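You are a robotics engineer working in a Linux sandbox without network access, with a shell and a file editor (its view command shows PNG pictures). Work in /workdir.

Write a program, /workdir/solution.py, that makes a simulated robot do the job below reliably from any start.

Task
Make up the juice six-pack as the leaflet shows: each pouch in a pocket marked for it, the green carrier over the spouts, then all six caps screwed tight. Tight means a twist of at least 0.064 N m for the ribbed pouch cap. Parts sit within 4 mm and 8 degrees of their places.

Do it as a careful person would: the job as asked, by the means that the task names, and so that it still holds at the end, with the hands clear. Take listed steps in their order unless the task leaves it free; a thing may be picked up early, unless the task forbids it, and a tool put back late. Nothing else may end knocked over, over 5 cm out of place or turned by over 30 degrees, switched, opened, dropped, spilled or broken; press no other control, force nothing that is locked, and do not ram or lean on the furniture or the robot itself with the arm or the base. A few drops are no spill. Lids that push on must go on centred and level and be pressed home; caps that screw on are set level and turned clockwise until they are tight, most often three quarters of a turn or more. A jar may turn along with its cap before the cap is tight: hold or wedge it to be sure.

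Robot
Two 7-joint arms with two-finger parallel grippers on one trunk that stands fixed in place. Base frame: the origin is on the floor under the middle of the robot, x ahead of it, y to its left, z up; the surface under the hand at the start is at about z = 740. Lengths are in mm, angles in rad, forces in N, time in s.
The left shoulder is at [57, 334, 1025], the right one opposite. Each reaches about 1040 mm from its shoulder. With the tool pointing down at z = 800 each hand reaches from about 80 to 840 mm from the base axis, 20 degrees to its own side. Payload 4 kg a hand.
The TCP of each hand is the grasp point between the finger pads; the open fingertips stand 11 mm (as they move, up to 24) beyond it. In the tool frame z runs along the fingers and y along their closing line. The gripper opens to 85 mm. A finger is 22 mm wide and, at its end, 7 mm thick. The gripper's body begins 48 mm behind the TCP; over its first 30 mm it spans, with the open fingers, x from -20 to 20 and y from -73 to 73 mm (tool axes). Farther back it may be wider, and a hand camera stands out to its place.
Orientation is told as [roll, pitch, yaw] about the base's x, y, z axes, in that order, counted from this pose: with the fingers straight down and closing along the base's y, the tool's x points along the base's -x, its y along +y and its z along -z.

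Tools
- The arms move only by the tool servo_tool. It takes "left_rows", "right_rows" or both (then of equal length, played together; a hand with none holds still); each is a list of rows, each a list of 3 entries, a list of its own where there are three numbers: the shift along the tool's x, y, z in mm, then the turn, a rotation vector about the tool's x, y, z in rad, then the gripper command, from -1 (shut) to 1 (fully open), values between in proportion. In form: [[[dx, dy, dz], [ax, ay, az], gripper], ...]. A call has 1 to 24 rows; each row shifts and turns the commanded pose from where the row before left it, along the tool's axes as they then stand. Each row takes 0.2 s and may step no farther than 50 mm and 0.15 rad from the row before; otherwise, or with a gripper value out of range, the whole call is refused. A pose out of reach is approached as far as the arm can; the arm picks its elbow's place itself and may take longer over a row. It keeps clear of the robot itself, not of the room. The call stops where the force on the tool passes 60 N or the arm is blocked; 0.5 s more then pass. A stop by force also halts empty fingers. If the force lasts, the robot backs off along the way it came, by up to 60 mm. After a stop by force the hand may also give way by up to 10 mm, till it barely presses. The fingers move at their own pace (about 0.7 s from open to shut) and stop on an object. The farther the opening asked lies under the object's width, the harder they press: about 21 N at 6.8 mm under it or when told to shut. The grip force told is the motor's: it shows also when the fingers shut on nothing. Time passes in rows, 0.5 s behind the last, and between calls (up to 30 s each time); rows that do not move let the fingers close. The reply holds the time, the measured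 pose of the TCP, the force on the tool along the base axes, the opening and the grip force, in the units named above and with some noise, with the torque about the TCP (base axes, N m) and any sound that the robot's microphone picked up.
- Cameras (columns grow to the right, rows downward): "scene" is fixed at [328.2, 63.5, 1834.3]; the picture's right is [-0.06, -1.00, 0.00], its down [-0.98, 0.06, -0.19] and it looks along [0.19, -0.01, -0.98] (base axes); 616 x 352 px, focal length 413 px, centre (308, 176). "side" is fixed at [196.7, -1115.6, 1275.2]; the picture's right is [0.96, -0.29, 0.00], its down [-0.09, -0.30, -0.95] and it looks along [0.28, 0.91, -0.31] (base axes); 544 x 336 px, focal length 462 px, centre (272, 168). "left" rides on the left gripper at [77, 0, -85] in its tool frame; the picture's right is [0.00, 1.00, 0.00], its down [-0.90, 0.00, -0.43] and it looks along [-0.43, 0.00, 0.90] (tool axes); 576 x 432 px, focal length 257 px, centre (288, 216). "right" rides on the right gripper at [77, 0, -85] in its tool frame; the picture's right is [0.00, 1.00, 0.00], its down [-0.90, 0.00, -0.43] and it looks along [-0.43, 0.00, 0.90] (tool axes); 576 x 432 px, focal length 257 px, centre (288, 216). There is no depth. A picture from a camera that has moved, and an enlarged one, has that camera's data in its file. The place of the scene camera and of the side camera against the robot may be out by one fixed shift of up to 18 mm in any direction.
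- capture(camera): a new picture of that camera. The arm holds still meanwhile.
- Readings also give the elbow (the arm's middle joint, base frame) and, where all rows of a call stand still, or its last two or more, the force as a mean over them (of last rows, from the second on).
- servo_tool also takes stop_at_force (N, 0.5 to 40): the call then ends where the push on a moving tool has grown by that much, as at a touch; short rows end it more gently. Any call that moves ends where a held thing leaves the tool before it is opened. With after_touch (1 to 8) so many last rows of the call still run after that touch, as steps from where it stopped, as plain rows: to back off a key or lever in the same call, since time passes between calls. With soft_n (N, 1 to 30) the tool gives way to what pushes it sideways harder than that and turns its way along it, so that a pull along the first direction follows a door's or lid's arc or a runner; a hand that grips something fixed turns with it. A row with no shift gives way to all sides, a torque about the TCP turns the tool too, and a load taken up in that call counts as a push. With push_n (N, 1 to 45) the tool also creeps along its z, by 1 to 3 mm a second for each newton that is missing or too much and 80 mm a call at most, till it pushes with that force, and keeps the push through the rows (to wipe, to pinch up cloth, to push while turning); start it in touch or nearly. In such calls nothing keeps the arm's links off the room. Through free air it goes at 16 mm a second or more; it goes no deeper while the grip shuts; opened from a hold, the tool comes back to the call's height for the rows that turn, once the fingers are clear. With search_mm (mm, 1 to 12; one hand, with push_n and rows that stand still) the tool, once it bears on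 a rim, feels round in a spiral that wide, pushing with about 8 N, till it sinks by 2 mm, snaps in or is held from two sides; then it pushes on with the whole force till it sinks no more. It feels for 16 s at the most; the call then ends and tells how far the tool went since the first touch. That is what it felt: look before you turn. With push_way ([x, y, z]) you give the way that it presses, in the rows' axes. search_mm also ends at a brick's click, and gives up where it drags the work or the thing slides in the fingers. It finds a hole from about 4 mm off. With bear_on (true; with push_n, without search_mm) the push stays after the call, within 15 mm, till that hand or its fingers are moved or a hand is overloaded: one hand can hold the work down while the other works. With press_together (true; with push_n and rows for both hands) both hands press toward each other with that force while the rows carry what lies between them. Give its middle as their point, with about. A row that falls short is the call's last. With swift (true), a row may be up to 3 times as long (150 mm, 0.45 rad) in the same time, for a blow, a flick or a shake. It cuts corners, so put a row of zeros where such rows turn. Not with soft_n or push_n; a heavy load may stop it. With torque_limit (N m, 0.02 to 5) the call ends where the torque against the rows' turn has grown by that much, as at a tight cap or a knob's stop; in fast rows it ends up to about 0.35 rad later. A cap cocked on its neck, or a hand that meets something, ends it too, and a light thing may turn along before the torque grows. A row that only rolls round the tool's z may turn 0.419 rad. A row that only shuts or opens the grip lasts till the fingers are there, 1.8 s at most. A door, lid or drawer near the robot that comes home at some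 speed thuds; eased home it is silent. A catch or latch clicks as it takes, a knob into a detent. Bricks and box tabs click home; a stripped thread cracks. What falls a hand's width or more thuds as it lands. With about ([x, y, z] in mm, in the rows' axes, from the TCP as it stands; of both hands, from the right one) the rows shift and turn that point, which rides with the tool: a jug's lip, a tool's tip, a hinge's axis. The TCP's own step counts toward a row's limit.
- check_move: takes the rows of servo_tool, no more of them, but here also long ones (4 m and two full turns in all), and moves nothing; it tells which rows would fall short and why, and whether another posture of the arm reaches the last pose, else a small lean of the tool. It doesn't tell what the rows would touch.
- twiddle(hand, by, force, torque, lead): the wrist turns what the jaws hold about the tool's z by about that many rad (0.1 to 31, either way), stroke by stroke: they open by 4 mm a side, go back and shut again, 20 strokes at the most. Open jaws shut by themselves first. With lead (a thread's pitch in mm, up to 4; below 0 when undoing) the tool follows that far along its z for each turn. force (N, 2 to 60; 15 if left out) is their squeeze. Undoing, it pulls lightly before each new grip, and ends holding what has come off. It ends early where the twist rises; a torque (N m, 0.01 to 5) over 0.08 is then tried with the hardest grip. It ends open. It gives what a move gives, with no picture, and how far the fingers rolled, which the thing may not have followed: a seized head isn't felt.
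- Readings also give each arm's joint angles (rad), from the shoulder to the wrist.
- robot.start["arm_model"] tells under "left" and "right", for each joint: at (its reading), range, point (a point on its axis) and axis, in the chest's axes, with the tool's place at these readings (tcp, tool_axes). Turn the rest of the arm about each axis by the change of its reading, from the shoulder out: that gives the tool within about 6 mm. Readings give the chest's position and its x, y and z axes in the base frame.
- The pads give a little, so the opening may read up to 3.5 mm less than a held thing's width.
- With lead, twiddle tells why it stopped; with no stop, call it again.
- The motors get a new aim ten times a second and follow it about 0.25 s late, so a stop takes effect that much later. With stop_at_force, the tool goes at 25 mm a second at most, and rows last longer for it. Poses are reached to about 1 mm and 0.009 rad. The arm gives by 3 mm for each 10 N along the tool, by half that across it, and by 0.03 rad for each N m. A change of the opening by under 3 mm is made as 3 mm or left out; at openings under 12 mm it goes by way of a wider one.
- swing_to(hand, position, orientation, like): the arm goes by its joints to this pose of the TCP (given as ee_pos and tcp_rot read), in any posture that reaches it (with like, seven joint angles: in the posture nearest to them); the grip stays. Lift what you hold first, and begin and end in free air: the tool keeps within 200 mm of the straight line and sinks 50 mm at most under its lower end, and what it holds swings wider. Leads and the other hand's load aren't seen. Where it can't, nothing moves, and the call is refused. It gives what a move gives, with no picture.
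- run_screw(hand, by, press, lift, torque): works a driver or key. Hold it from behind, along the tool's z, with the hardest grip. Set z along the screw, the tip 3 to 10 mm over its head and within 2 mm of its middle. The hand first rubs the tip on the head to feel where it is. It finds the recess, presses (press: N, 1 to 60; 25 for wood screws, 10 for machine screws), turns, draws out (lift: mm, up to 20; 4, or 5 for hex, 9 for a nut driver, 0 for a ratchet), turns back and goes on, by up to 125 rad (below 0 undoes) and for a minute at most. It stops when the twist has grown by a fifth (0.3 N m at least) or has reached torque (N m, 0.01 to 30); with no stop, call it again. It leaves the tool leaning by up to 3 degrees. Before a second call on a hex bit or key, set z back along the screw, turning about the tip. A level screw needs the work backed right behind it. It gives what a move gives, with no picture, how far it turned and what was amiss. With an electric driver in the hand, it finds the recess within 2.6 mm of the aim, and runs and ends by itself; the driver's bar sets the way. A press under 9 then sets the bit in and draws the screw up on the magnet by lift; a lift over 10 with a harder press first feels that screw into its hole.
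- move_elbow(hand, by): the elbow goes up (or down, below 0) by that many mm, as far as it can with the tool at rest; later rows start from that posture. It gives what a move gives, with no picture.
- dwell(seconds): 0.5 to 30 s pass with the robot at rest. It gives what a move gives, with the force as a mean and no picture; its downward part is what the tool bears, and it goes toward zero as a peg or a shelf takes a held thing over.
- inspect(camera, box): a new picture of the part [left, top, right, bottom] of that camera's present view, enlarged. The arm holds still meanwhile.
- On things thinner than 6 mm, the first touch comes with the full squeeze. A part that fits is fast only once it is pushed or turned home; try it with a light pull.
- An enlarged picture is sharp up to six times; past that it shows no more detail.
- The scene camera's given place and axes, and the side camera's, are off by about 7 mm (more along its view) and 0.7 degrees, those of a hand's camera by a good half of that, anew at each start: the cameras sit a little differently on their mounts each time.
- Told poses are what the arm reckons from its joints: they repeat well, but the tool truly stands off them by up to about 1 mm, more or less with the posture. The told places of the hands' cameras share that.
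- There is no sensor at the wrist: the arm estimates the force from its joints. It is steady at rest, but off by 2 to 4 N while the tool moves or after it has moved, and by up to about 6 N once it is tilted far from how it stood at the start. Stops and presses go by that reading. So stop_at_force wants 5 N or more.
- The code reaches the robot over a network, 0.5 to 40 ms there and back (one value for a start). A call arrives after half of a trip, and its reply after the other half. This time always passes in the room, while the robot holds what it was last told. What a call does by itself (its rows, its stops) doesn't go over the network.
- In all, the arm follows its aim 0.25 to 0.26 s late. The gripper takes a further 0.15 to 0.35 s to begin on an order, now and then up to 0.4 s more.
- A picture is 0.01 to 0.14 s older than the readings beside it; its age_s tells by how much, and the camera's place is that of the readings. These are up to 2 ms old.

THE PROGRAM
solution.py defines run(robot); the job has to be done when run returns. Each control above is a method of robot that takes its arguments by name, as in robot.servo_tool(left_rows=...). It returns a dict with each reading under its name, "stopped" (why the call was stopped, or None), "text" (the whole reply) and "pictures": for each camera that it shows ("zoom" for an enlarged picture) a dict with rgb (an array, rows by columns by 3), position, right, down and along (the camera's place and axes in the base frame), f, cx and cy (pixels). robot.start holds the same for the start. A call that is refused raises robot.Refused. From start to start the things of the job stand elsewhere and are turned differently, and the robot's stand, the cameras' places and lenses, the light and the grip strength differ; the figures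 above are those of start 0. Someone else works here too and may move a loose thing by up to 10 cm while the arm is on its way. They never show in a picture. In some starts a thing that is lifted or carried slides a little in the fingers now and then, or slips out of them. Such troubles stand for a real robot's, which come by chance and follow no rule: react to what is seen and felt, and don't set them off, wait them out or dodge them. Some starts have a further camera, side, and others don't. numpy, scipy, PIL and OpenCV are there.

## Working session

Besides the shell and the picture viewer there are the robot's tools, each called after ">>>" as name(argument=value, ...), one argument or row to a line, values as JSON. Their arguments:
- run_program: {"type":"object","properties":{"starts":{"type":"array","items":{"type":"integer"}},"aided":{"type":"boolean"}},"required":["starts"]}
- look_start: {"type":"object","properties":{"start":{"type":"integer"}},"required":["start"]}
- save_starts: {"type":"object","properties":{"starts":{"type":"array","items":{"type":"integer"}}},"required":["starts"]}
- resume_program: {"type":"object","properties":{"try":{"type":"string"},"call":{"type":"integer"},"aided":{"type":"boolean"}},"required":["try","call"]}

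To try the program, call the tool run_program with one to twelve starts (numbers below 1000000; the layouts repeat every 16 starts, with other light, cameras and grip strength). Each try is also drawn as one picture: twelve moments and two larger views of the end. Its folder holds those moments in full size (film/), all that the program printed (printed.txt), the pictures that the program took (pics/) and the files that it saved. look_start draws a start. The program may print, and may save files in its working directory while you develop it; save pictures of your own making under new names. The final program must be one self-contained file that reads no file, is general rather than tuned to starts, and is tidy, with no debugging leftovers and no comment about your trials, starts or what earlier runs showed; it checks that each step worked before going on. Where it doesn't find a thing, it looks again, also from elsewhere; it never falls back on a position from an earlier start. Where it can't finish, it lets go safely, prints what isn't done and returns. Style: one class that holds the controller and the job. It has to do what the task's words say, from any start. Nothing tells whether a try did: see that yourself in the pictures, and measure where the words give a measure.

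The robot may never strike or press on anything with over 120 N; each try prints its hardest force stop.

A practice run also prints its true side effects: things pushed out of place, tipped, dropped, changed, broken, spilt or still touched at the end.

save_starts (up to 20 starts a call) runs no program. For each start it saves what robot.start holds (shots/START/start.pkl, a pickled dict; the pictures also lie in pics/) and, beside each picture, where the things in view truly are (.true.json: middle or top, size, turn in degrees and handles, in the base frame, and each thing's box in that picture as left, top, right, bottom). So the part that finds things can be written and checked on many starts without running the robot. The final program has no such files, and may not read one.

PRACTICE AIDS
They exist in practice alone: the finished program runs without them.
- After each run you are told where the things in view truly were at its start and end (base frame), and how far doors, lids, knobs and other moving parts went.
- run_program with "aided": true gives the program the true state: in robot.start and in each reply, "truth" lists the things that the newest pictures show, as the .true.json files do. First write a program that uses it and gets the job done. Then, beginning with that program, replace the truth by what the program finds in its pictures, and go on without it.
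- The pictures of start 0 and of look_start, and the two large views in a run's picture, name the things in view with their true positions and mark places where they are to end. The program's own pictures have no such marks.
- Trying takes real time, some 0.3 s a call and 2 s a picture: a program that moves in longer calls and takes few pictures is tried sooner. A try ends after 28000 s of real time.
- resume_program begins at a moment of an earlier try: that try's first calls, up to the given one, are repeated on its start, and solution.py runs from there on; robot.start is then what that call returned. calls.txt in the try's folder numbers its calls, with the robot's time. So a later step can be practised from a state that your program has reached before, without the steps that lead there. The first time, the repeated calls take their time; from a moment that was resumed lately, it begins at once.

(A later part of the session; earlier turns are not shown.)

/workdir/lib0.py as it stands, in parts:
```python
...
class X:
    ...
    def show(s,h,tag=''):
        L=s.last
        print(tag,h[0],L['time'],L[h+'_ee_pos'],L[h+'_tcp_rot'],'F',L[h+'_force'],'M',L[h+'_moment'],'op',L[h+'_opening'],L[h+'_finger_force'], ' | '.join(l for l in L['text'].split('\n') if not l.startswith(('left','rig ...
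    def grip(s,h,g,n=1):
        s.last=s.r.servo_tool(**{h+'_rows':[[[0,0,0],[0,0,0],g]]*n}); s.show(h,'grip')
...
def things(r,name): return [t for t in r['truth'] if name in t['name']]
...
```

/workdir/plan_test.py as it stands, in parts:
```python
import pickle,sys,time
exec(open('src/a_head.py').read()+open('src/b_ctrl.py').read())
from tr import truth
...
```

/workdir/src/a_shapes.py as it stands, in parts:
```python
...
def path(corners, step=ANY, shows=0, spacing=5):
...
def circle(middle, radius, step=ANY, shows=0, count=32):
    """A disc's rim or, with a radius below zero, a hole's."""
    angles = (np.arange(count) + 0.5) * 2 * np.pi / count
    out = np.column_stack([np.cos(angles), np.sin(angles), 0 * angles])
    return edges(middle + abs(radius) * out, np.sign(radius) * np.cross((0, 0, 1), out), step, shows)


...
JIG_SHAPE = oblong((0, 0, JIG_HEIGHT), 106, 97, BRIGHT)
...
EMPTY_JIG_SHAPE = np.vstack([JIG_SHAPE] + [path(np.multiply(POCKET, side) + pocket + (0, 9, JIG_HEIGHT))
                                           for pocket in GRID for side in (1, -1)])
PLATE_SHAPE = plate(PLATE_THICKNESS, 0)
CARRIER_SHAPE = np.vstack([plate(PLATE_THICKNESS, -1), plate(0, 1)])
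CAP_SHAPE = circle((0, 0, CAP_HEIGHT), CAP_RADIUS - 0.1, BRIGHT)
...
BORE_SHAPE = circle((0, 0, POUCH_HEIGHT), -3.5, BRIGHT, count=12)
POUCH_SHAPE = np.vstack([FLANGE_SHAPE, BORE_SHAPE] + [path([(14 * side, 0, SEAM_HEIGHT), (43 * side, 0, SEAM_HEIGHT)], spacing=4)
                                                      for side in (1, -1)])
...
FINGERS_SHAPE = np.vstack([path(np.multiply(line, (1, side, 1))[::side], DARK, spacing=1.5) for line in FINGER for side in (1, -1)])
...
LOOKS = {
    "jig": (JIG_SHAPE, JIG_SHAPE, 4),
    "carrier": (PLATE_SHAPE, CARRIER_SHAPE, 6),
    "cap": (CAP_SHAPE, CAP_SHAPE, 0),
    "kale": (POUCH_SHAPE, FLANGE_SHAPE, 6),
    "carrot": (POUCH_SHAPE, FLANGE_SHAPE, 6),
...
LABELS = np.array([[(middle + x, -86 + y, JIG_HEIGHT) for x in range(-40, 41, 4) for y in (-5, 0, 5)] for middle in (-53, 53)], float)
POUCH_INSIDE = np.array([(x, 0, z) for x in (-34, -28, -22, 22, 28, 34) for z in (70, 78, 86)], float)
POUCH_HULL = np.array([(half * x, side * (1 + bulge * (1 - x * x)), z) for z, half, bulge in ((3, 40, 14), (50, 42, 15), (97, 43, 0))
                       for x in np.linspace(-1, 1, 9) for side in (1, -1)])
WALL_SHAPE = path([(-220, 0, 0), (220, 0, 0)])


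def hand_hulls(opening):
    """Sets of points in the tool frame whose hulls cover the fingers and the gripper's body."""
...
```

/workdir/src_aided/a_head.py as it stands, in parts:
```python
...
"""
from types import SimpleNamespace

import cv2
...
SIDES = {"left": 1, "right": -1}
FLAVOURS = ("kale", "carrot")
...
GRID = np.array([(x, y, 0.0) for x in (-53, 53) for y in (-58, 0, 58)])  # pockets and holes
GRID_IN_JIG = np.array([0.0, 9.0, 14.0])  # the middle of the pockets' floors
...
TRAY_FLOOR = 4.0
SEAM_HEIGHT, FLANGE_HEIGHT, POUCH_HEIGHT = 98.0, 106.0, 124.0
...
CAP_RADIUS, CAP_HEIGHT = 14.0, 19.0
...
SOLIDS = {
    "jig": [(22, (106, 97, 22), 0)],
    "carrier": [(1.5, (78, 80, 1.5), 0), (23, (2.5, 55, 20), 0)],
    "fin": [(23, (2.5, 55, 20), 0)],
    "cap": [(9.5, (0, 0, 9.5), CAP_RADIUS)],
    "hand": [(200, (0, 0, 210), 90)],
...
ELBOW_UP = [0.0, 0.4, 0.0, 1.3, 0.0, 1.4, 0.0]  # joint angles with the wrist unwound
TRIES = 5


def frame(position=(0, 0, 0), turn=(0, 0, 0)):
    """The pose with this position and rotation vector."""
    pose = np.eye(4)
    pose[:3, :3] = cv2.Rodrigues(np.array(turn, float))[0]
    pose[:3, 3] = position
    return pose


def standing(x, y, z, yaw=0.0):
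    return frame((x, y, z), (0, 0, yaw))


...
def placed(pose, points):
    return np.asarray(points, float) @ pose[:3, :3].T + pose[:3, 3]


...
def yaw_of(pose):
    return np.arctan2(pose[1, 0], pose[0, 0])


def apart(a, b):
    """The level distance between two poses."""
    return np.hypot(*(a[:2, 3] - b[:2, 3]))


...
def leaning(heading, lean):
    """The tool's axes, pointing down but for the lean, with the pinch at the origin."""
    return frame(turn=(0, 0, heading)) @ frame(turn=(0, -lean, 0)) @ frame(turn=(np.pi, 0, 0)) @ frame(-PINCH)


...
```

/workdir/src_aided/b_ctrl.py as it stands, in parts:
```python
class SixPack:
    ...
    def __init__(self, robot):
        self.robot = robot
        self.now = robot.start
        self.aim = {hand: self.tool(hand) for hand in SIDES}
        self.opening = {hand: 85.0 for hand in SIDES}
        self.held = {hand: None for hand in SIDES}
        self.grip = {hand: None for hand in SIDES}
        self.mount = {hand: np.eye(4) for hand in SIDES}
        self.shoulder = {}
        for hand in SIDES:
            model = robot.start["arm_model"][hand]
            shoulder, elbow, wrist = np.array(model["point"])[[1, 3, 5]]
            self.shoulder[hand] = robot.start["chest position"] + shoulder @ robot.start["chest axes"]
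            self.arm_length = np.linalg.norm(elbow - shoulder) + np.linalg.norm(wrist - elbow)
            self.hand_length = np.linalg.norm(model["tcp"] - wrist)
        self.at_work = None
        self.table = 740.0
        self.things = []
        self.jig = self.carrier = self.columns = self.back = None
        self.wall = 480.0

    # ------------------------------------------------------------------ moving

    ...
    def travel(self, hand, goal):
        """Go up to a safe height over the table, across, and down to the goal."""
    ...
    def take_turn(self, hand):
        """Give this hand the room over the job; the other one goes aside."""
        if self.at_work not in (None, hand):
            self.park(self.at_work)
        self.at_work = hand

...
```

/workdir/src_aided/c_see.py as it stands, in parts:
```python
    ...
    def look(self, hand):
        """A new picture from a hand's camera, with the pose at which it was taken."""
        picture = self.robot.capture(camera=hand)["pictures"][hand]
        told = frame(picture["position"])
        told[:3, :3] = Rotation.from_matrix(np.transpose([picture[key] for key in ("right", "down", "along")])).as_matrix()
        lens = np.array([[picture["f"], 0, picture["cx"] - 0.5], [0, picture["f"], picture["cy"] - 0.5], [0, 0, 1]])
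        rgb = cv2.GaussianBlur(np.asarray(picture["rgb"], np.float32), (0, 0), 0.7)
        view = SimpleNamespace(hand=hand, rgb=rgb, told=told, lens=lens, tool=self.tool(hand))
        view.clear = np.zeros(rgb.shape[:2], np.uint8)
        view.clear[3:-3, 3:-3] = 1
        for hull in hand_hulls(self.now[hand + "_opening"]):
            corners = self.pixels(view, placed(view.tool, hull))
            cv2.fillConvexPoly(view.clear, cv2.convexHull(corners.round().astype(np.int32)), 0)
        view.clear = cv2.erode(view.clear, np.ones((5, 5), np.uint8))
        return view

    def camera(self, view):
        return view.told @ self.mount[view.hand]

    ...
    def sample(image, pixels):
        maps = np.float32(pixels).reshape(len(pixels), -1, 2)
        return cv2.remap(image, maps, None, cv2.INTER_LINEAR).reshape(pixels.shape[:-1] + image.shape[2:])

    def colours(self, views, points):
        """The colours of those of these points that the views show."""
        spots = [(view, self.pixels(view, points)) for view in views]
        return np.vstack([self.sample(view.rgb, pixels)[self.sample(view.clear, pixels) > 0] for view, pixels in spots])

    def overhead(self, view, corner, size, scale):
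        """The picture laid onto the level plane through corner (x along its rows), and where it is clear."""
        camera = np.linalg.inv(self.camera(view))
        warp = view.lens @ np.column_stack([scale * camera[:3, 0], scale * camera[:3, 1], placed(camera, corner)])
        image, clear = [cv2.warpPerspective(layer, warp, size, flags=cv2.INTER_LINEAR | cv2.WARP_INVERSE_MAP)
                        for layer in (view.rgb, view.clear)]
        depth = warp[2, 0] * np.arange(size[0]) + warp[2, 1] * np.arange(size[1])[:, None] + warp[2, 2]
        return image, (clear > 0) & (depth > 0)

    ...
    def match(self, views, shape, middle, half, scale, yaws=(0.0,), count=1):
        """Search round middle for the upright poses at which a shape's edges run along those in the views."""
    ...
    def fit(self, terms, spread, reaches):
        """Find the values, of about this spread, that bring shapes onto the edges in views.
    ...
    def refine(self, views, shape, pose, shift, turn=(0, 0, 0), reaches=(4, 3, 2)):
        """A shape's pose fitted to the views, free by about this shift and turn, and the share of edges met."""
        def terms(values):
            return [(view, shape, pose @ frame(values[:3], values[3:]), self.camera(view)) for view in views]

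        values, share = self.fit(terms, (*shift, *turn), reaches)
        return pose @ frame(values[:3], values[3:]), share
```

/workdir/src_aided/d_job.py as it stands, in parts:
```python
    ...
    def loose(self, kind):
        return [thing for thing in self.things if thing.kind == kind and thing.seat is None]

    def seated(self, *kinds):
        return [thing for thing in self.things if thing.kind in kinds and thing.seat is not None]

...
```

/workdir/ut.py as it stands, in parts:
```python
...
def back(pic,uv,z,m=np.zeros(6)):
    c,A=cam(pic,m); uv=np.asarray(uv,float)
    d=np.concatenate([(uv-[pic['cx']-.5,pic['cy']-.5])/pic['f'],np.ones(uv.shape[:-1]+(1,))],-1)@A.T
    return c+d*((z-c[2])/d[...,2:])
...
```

View /workdir/v/a.png

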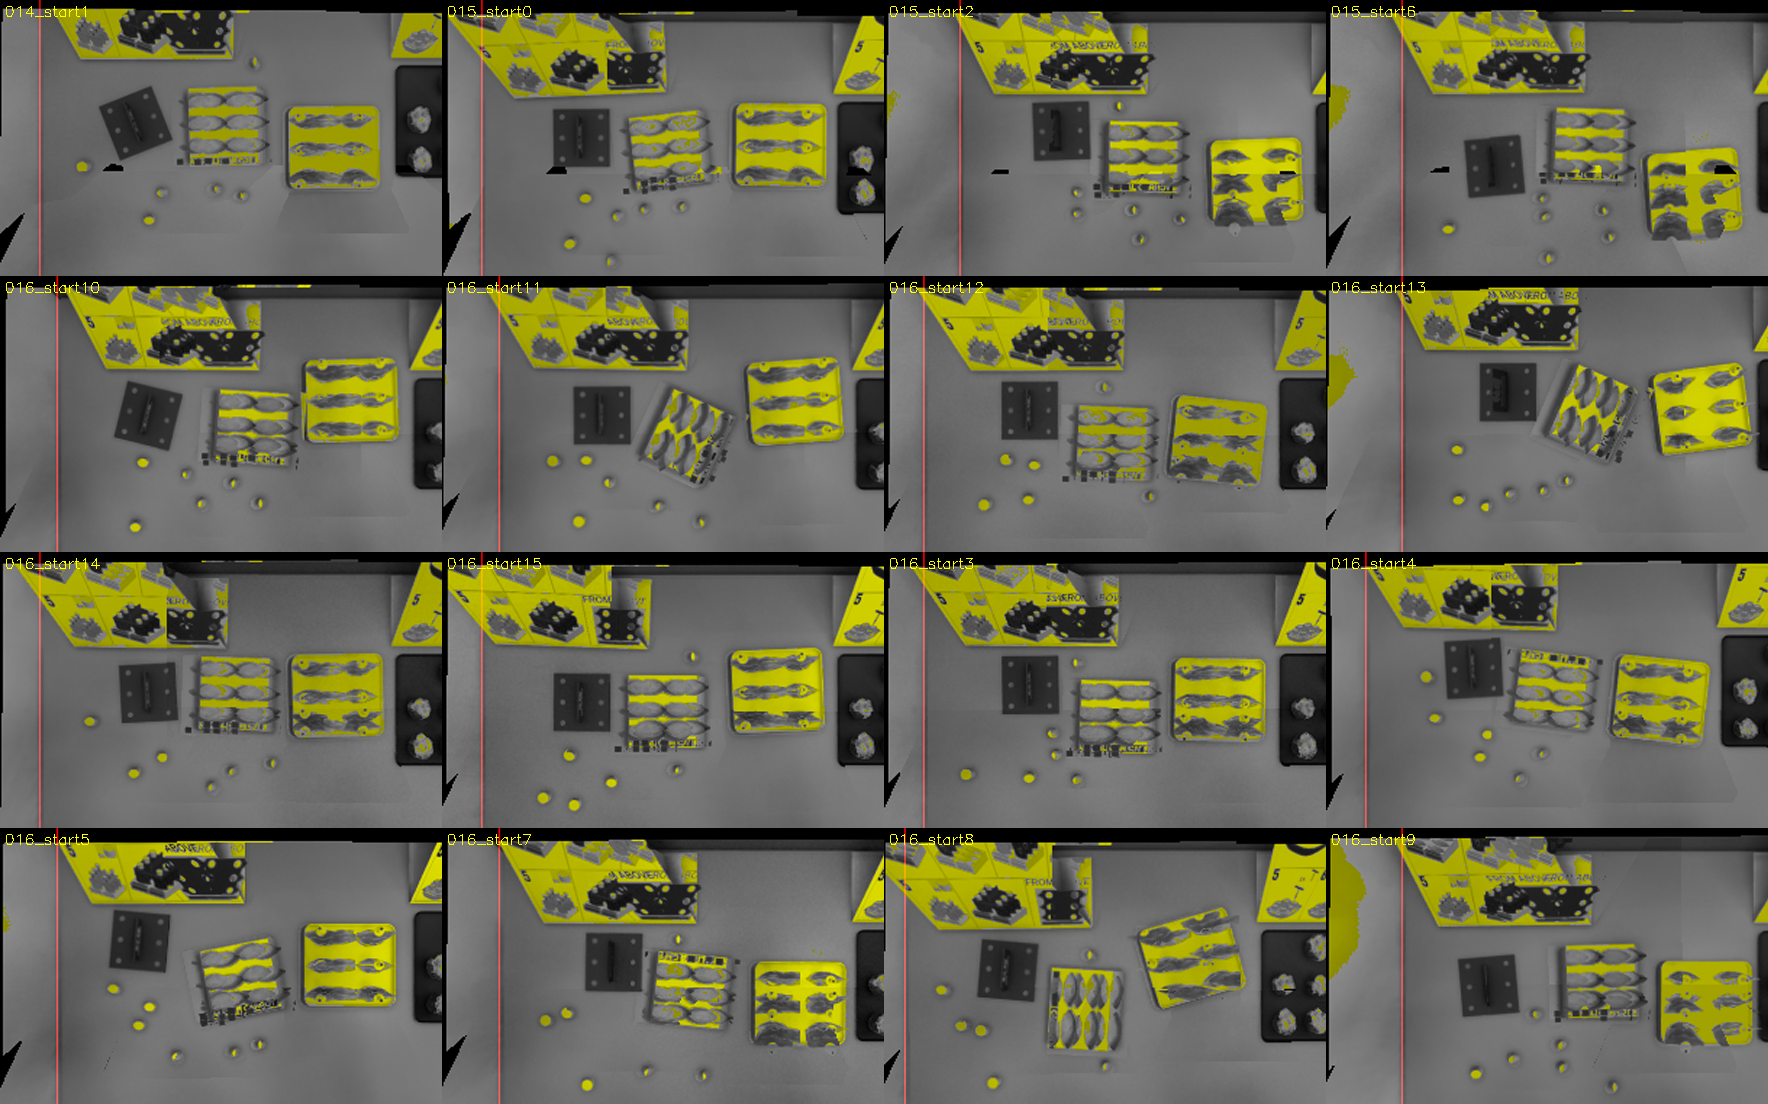

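```bash
cd /workdir && python3 - <<'E'
s=open('src/a_shapes.py').read()
s=s.replace("WALL_SHAPE = path([(-220, 0, 0), (220, 0, 0)])\n","")
open('src/a_shapes.py','w').write(s)

s=open('src/a_head.py').read()
s=s.replace("TRIES = 5\n","""TRIES = 5
NUDGES = [(0, 0, 0), (0, 0, 0), (1.5, 0, 0), (-1.5, 0, 0), (0, 1.5, 0), (0, -1.5, 0)]  # from set-down to set-down

# The work area, and where each hand looks it over from: x, y, heading and lean in degrees.
AREA_MIDDLE, AREA_HALF = (620, 60), (340, 560)
LOOKOUTS = {
    "left": [(400, 310, 0, 15), (640, 300, 0, 25), (620, 140, -55, 25)],
    "right": [(620, -30, 55, 25), (640, -220, 0, 25), (430, -190, 0, 20)],
}
LOOKOUT_HEIGHT = 320.0
""")
open('src/a_head.py','w').write(s)

s=open('src/b_ctrl.py').read()
s=s.replace("""        self.jig = self.carrier = self.columns = self.back = None
        self.wall = 480.0
""","""        self.jig = self.carrier = self.columns = self.back = None
        self.wall = 480.0
        self.grey, self.overview, self.surveys = {}, [], 0
""")
open('src/b_ctrl.py','w').write(s)

s=open('src/c_see.py').read()
a=s.index("        view.clear = np.zeros(rgb"); b=s.index("    def camera(")
s=s[:a]+'''        view.opening = self.now[hand + "_opening"]
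        self.mask(view)
        return view

    def mask(self, view):
        """Mark the part of a view that the hand itself does not hide."""
        clear = np.zeros(view.rgb.shape[:2], np.uint8)
        clear[3:-3, 3:-3] = 1
        for hull in hand_hulls(view.opening):
            corners = self.pixels(view, placed(view.tool, hull))
            cv2.fillConvexPoly(clear, cv2.convexHull(corners.round().astype(np.int32)), 0)
        view.clear = cv2.erode(clear, np.ones((5, 5), np.uint8))

'''+s[b:]
a=s.index("    def colours("); b=s.index("    def overhead(")
s=s[:a]+'''    def colours(self, views, points):
        """The colours, as multiples of the table's, of those of these points that the views show."""
        spots = [(view, self.pixels(view, points)) for view in views]
        return np.vstack([self.sample(view.rgb, pixels)[self.sample(view.clear, pixels) > 0] / self.grey[view.hand]
                          for view, pixels in spots])

    def flavours(self, views, points):
        """For each flavour, the share of these points that have its colour."""
        red, green, blue = self.colours(views, points).T
        strong = blue < 0.75 * np.maximum(red, green)
        return np.array([np.sum(strong & (green > red)), np.sum(strong & (red > 1.25 * green))]) / max(len(red), 1)

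'''+s[b:]
s+='''
    def pouch_turned(self, views, pose):
        """A pouch's pose, turned so that its hull covers as much colour and as little else as it can."""
        turns = np.radians(np.arange(-14, 15))
        scores = np.zeros(len(turns))
        for view in views:
            tint = view.rgb / self.grey[view.hand]
            gain = (np.clip((1 - tint[..., 2] / (tint[..., :2].max(axis=2) + 1e-6)) / 0.3, 0, 1) - 0.5) * view.clear
            for index, turn in enumerate(turns):
                corners = self.pixels(view, placed(pose @ standing(0, 0, 0, turn), POUCH_HULL))
                cover = np.zeros_like(view.clear)
                cv2.fillConvexPoly(cover, cv2.convexHull(np.int32(16 * corners)), 255, cv2.LINE_AA, 4)
                scores[index] += np.vdot(cover, gain)
        return pose @ standing(0, 0, 0, turns[ndimage.gaussian_filter1d(scores, 1, mode="nearest").argmax()])

    def spot(self, views, kind, pose, reach=18):
        """The pose of a thing that stands within this reach of the given one, or None."""
        coarse, fine, turn = LOOKS[kind]
        scale = 1.5 if kind in ("jig", "carrier") else 0.8
        yaws = yaw_of(pose) + np.radians(np.arange(-turn, turn + 1, 2))
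        score, pose = self.match(views, coarse, pose[:3, 3], (reach, reach), scale, yaws)[0]
        pose, share = self.refine(views, fine, pose, (2, 2, 0), (0, 0, 0.02 * (scale > 1)))
        self.note("spot", kind, score, share)
        return pose if score > 0.2 and share > 0.4 else None
'''
open('src/c_see.py','w').write(s)

open('src/c_survey.py','w').write('''
    # ------------------------------------------------------------------ finding the things

    def survey(self):
        """Look the table over with both hands, from other places each time, and find all the things."""
        aside = 25 * min(self.surveys, 1) * np.exp(2.4j * self.surveys)
        self.surveys += 1
        views = []
        for hand in sorted(SIDES, key=lambda hand: hand != self.at_work):
            self.take_turn(hand)
            self.opening[hand] = 85
            for x, y, *angles in LOOKOUTS[hand]:
                place = frame((x + aside.real, y + aside.imag, self.table + LOOKOUT_HEIGHT))
                self.travel(hand, place @ leaning(*np.radians(angles)))
                views.append(self.look(hand))
        self.overview = views
        self.interpret(views)

    def interpret(self, views):
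        if self.jig is None:
            self.calibrate(views)
            self.find_bounds(views)
        else:
            self.find_pack(views)
        if self.jig:
            self.things = self.pack()
            self.find_carrier(views)
            self.find_pouches(views)
            self.find_caps(views)

    def search(self, views, shape, height, scale, turns=(0,), count=1):
        """Match a shape over the whole work area."""
        return self.match(views, shape, (*AREA_MIDDLE, self.table + height), AREA_HALF, scale, np.radians(turns), count)

    def calibrate(self, views):
        """Find how the cameras truly sit, by their own fingers and by the jig, and read the jig's labels."""
        for hand in SIDES:
            own = [view for view in views if view.hand == hand]
            fits = []
            for start in [(x, y, 0) for x in (0, -5, 5) for y in (0, -5, 5)]:
                shift, share = self.fit(lambda shift: [(view, FINGERS_SHAPE, view.tool, view.told @ frame(start + shift))
                                                       for view in own], (4, 4, 4), (16, 8, 4, 2))
                fits.append((share, frame(start + shift)))
            self.mount[hand] = max(fits, key=lambda fit: fit[0])[1]
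            self.grey[hand] = np.median(np.vstack([view.rgb[view.clear > 0] for view in own]), axis=0)
            for view in own:
                self.mask(view)
        score, jig = self.search(views, EMPTY_JIG_SHAPE, 0, 4, range(0, 360, 3))[0]
        if score < 0.5:
            return

        def unpack(values):
            mounts = {hand: self.mount[hand] @ frame(part[:3], part[3:]) for hand, part in zip(SIDES, values[:12].reshape(2, 6))}
            return mounts, jig @ standing(*values[12:16])

        def terms(values):
            mounts, pose = unpack(values)
            grown = pose @ np.diag([1 + values[16], 1 + values[16], 1, 1])
            return [(view, shape, at, view.told @ mounts[view.hand])
                    for view in views for shape, at in ((JIG_SHAPE, grown), (FINGERS_SHAPE, view.tool))]

        spread = 2 * (2, 2, 2, 0.002, 0.002, 0.002) + (3, 3, 0.3, 0.03, 0.004)
        self.mount, jig = unpack(self.fit(terms, spread, (6, 4, 3, 2))[0])
        if abs(jig[2, 3] - self.table) > 3:
            self.table = jig[2, 3]
        jig[2, 3] = self.table
        shares = np.array([self.flavours(views, placed(jig, label)) for label in LABELS])
        columns = [FLAVOURS[index] for index in shares.argmax(axis=1)]
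        self.note("labels", score, shares, columns)
        if shares.max(axis=1).min() > 0.2 and columns[0] != columns[1]:
            self.jig, self.columns = Thing("jig", jig), columns

    def find_bounds(self, views):
        """Find the wall on the left, and the feet of the white leaflets that stand at the back."""
        xs, ys = np.arange(300, 1060, 4), np.arange(-600, 720, 4)
        layers = []
        for view in views:
            image, clear = self.overhead(view, (xs[0], ys[0], self.table), (len(xs), len(ys)), 4)
            layers.append(np.ma.masked_array(image / self.grey[view.hand], np.dstack([~clear] * 3)))
        layers = np.ma.stack(layers)
        red = layers[..., xs < 760, 0]
        rise = np.ma.median((red[:, 4:] - red[:, :-4]).mean(axis=0), axis=1).filled(0) * (ys[2:-2] > 440)
        self.wall = ys[2:-2][rise.argmax()] - 10 if rise.max() > 0.05 else ys[-1]
        patches = ndimage.label((layers.min(axis=(0, 3)).filled(0) > 1.15) & (xs > 760))[0]
        sizes = np.bincount(patches[:, xs > 930].ravel(), minlength=patches.max() + 1)
        tall = (patches > 0) & (sizes[patches] > 100)
        self.back = ys, ndimage.minimum_filter1d(np.where(tall, xs, xs[-1]).min(axis=1), 5)

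    def pack(self):
        """The jig and what has been put on it."""
        return [self.jig] + [thing for thing in self.things if thing.seat is not None]

    def pack_top(self):
        """The part of the pack that is best seen from above."""
        return self.carrier if self.carrier and self.carrier.seat else self.jig

    def shift_pack(self, pose):
        """Take the pack's top to be at this pose, and all the rest to have gone with it."""
        change = pose @ np.linalg.inv(self.pack_top().pose)
        for thing in self.pack():
            thing.pose = change @ thing.pose

    def find_pack(self, views):
        top = self.pack_top()
        yaws = yaw_of(top.pose) + np.radians(np.arange(-45, 46, 3))
        near = self.match(views, LOOKS[top.kind][0], top.pose[:3, 3], (150, 150), 3, yaws)[0][1]
        pose = self.spot(views, top.kind, near, 6)
        if pose is not None:
            self.shift_pack(pose)

    def in_the_open(self, pose):
        """Whether a place lies before the leaflets and on nothing else that has been found."""
        for thing in self.things:
            _, half, rounding = SOLIDS[thing.kind][0]
            if (np.abs(placed(np.linalg.inv(thing.pose), pose[:3, 3]))[:2] < np.add(half[:2], rounding)).all():
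                return False
        return pose[0, 3] < np.interp(pose[1, 3], *self.back) and pose[1, 3] < self.wall

    def find_carrier(self, views):
        if self.pack_top() is self.jig:
            score, near = self.search(views, PLATE_SHAPE, 0, 3, range(0, 180, 3))[0]
            pose = self.spot(views, "carrier", near, 6) if score > 0.45 else None
            self.carrier = None if pose is None else Thing("carrier", pose)
            self.things += [self.carrier] if self.carrier else []

    def find_pouches(self, views):
        if len(self.seated(*FLAVOURS)) == len(GRID):
            return
        found = []
        for score, pose in self.search(views, POUCH_SHAPE, TRAY_FLOOR, 1.5, range(0, 180, 6), 30):
            shares = self.flavours(views, placed(pose, POUCH_INSIDE))
            flange = self.flavours(views, placed(pose, circle((0, 0, FLANGE_HEIGHT), 7)[:, :3])).sum()
            found.append((score + shares.max() - flange, FLAVOURS[shares.argmax()], pose))
        for merit, flavour, pose in sorted(found, key=lambda item: -item[0]):
            if merit > 0.9 and self.in_the_open(pose) and len(self.loose(flavour) + self.seated(flavour)) < len(GRID) // 2:
                self.things.append(Thing(flavour, self.pouch_turned(views, pose)))
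        self.note("pouches", [round(float(item[0]), 2) for item in sorted(found, key=lambda item: -item[0])[:9]])

    def find_caps(self, views):
        for score, pose in self.search(views, CAP_SHAPE, 0, 1.5, count=12):
            if score > 0.7 and self.in_the_open(pose) and len(self.loose("cap") + self.seated("cap")) < len(GRID):
                around = placed(pose, circle((0, 0, CAP_HEIGHT), 24)[:, :3])
                if self.flavours(views, around).sum() < 0.4 and np.median(self.colours(views, around)) < 1.3:
                    self.things.append(Thing("cap", pose))

    def free_spot(self):
        """A bare place near the robot, as far from the things as can be."""
        def clearance(spot):
            colours = self.colours(self.overview, placed(spot, np.vstack([circle((0, 0, 0), radius)[:, :3] for radius in (10, 35)])))
            bare = len(colours) and np.mean(np.abs(colours - 1).max(axis=1) < 0.25) > 0.95
            gaps = [apart(spot, thing.pose) - (140 if thing.kind in ("jig", "carrier") else 20) for thing in self.things]
            return min(gaps + [90]) - abs(spot[1, 3] - 200) / 20 - 1000 * (not bare)

        return max((standing(x, y, self.table) for x in range(380, 500, 20) for y in range(-100, 340, 20)), key=clearance)

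    # ------------------------------------------------------------------ looking closely

    def locate(self, hand, thing, turn=False):
        """Find a thing from where the hand is. True if it is about where it was thought to be."""
        views = [self.look(hand)]
        pose = self.spot(views, thing.kind, thing.pose)
        if pose is None:
            return False
        if thing.kind in FLAVOURS:
            pose = standing(*pose[:3, 3], yaw_of(thing.pose))
            pose = self.pouch_turned(views, pose) if turn else pose
        thing.pose = pose
        return True

    def sight(self, hand):
        """See how the held thing sits in the fingers and, where it shows, where the pack is now."""
        thing, views = self.held[hand], [self.look(hand)]
        if thing.kind not in FLAVOURS:
            tool = self.tool(hand)
            pose = tool @ np.linalg.inv(self.grip[hand])
            if thing.kind == "cap":
                pose = frame(pose[:3, 3], (0, 0, self.heading(hand, tool)))
                seen, share = self.refine(views, CAP_SHAPE, pose, (1.5, 0.5, 2), reaches=(10, 6, 3, 2))
            else:
                seen, share = self.refine(views, CARRIER_SHAPE, pose, (2, 3, 3), (0.05, 0.03, 0.03), (12, 8, 4, 2))
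            self.note("inhand", thing.kind, share, np.linalg.inv(pose) @ seen)
            if share > 0.4:
                self.grip[hand] = self.grip[hand] @ np.linalg.inv(tool) @ pose @ np.linalg.inv(seen) @ tool
        if thing.kind == "carrier" or apart(self.tool(hand), self.jig.pose) > 150:
            return True
        pose = self.spot(views, self.pack_top().kind, self.pack_top().pose, 10)
        if pose is not None:
            self.shift_pack(pose)
        return pose is not None

    def inspect(self, hand, heading=None, lean=0.4):
        """Look at the pack from two sides, and find each thing on it. Returns those that are not found."""
        if heading is None:
            heading = np.angle((self.jig.pose[:3, 3] - self.shoulder[hand]) @ (1, 1j, 0))
        above = frame(placed(self.jig.pose, GRID_IN_JIG + (0, 0, POUCH_HEIGHT))) @ leaning(heading, min(lean, 0.5))
        views = []
        for side in (-40, 40):
            self.travel(hand, above @ frame((-42, side, -96)))
            views.append(self.look(hand))
        top, missing = self.pack_top(), []
        pose = self.spot(views, top.kind, top.pose)
        if pose is None:
            return [top]
        self.shift_pack(pose)
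        if top is self.carrier:
            top.seen = self.refine(views, CARRIER_SHAPE, pose, (1, 1, 2), (0.02, 0.02, 0.01))[0]
        capped = [cap.seat for cap in self.seated("cap")]
        for thing in self.seated("cap", *FLAVOURS):
            if thing in capped:
                continue
            shape = BORE_SHAPE if thing.kind != "cap" and top is self.carrier else LOOKS[thing.kind][1]
            pose, share = self.refine(views, shape, thing.pose, (2, 2, 0 if shape is BORE_SHAPE else 3), reaches=(6, 4, 2))
            self.note("inspect", thing, share, pose)
            if share < 0.3:
                missing.append(thing)
            else:
                thing.seen = pose
                thing.pose = frame((*(pose - thing.pose)[:2, 3], 0)) @ thing.pose
        return missing
''')

s=open('src/a_head.py').read()
s=s.replace("from types import SimpleNamespace\n","from types import SimpleNamespace\n")
open('src/a_head.py','w').write(s)
E
```

```text
(no output)
```

```bash
cd /workdir && grep -h "  tw" runs/01[456]_*/log.txt | cut -c1-150 | sort | uniq -c | sort -rn | head -12; grep -rh -i "twist" runs/*/printed.txt runs/*/log.txt 2>/dev/null | cut -c1-330 | sort | uniq -c | sort -rn | head -14; ls runs/016_start3 runs/016_start3/pics | head -20; grep -h "loc.*seat" runs/016_start3/log.txt
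```

```text
      2   tw 5.0 0.12 0.035 2 the twist at the wrist rose to the torqu
      2   tw 0.1 0.1 0.035 2 the twist at the wrist rose to the torqu
      1   tw 5.2 0.15 0.035 2 the twist at the wrist rose to the torqu
      1   tw 5.0 0.14 0.035 2 the twist at the wrist rose to the torqu
      1   tw 5.0 0.11 0.035 2 the twist at the wrist rose to the torqu
      1   tw 25.4 0.17 0.035 2 the twist at the wrist rose to the torqu
      1   tw 20.3 0.31 0.122 2 the twist at the wrist rose to the torqu
      1   tw 20.2 0.24 0.122 2 the twist at the wrist rose to the torqu
      1   tw 20.1 0.34 0.122 2 the twist at the wrist rose to the torqu
      1   tw 20.1 0.22 0.122 2 the twist at the wrist rose to the torqu
      1   tw 20.0 0.24 0.105 2 the twist at the wrist rose to the torqu
      1   tw 19.9 0.24 0.122 2 the twist at the wrist rose to the torqu
      2   tw 5.0 0.12 0.035 2 the twist at the wrist rose to the torqu
      2   tw 0.1 0.1 0.035 2 the twist at the wrist rose to the torqu
      1 tw0.26 l 344.6 [585.0, 136.3, 897.6] [-0.009, 0.007, 0.269] F [0.9, -1.1, -0.3] M [0.13, 0.09, -0.29] op 41.6 0.1 fingers rolled: 0.419 | strokes: 2 | stopped: the twist at the wrist rose to the torque asked for
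      1 tw0.2 l 324.7 [585.0, 138.0, 897.1] [-0.01, 0.002, -0.321] F [0.6, -2.9, -1.1] M [0.43, 0.08, -0.18] op 42.4 0.1 fingers rolled: 0.384 | strokes: 2 | stopped: the twist at the wrist rose to the torque asked for
      1 tw0.16 l 310.4 [585.4, 138.7, 896.8] [-0.011, 0.002, 0.239] F [1.2, -2.8, -0.3] M [0.57, 0.17, -0.1] op 42.0 0.0 fingers rolled: 0.035 | strokes: 2 | stopped: the twist at the wrist rose to the torque asked for
      1 tw0.13 l 298.5 [585.2, 138.4, 896.4] [-0.01, 0.003, 0.375] F [-0.9, -1.5, -1.3] M [0.1, -0.2, -0.09] op 42.4 0.0 fingers rolled: 0.035 | strokes: 2 | stopped: the twist at the wrist rose to the torque asked for
      1 tw0.1 l 286.4 [585.2, 138.9, 895.8] [-0.012, 0.004, 0.584] F [-0.8, 0.0, 0.0] M [-0.02, -0.03, -0.12] op 42.8 0.2 fingers rolled: 0.035 | strokes: 2 | stopped: the twist at the wrist rose to the torque asked for
      1 tw l 274.0 [584.6, 138.9, 895.5] [-0.014, 0.005, 0.742] F [0.6, -1.5, 0.4] M [0.1, 0.12, -0.19] op 42.4 0.0 fingers rolled: 0.035 | strokes: 2 | stopped: the twist at the wrist rose to the torque asked for
      1 tw l 261.8 [584.7, 139.5, 895.5] [-0.016, 0.007, 0.871] F [-0.4, -1.0, -2.8] M [0.14, -0.19, -0.06] op 42.0 0.1 fingers rolled: 0.035 | strokes: 2 | stopped: the twist at the wrist rose to the torque asked for
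      1 tw l 249.0 [585.1, 139.3, 895.0] [-0.016, 0.009, 1.019] F [-0.5, -2.3, -1.1] M [0.33, -0.11, -0.29] op 42.4 0.0 fingers rolled: 1.134 | strokes: 3 | stopped: the twist at the wrist rose to the torque asked for
      1 stopped: the twist at the wrist rose to the torque asked for ['stopped', 'text', 'time', 'left_ee_pos', 'left_tcp_rot', 'left_force', 'left_mean force', 'left_moment', 'left_opening', 'left_finger_force', 'left_joint angles', 'left_elbow', 'right_ee_pos', 'right_tcp_rot', 'right_force', 'right_mean force', 'right_moment', 'right
      1 9 0.08 0.24 12.8 0.035 2 the twist at the wrist rose to the torque asked for [585.0, 137.0, 877.0] 0 39.0 -84.0
      1 7 0.12 0.42 12.7 0.122 2 the twist at the wrist rose to the torque asked for [586.0, 137.0, 877.0] 0 70.0 -85.0
      1 6 0.08 0.23 12.8 0.035 2 the twist at the wrist rose to the torque asked for [585.0, 137.0, 877.0] 0 94.0 -84.0
runs/016_start3:
arm.txt
calls.txt
film
film.png
log.txt
mount.pkl
pics
printed.txt
sh
solution.py

runs/016_start3/pics:
000_left.json
000_left.png
000_right.json
000_right.png
000_scene.json
000_scene.png
000_side.json
  loc 10 kale seat [1.1, 0.2, 0.0] 0.0 tilt 0
  loc 16 kale seat [1.1, 1.2, 0.0] 1.0 tilt 0
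  loc 22 kale seat [1.1, 0.2, 0.0] 1.0 tilt 0
  loc 28 carrot seat [-0.1, 1.2, 0.0] 0.0 tilt 0
  loc 34 carrot seat [0.9, 0.1, 0.0] -2.0 tilt 0
  loc 40 carrot seat [0.9, 1.1, 0.0] 0.0 tilt 0
  loc 46 carrier seat [1.0, 0.2, 0.0] 0.0 tilt 0
  loc 52 cap seat [0.1, 0.2, -0.4] 0.0 tilt 0
  loc 58 cap seat [-0.1, 0.2, -0.4] 0.0 tilt 0
  loc 59 cap seat [0.9, 0.2, 0.1] 0.0 tilt 0
  loc 67 cap seat [1.1, 1.2, -0.4] 0.0 tilt 0
  loc 73 cap seat [-0.1, 0.1, -0.4] 0.0 tilt 0
  loc 79 cap seat [1.1, 0.2, -0.4] 0.0 tilt 0
  loc 85 cap seat [-0.1, 0.1, -0.4] 0.0 tilt 0
```

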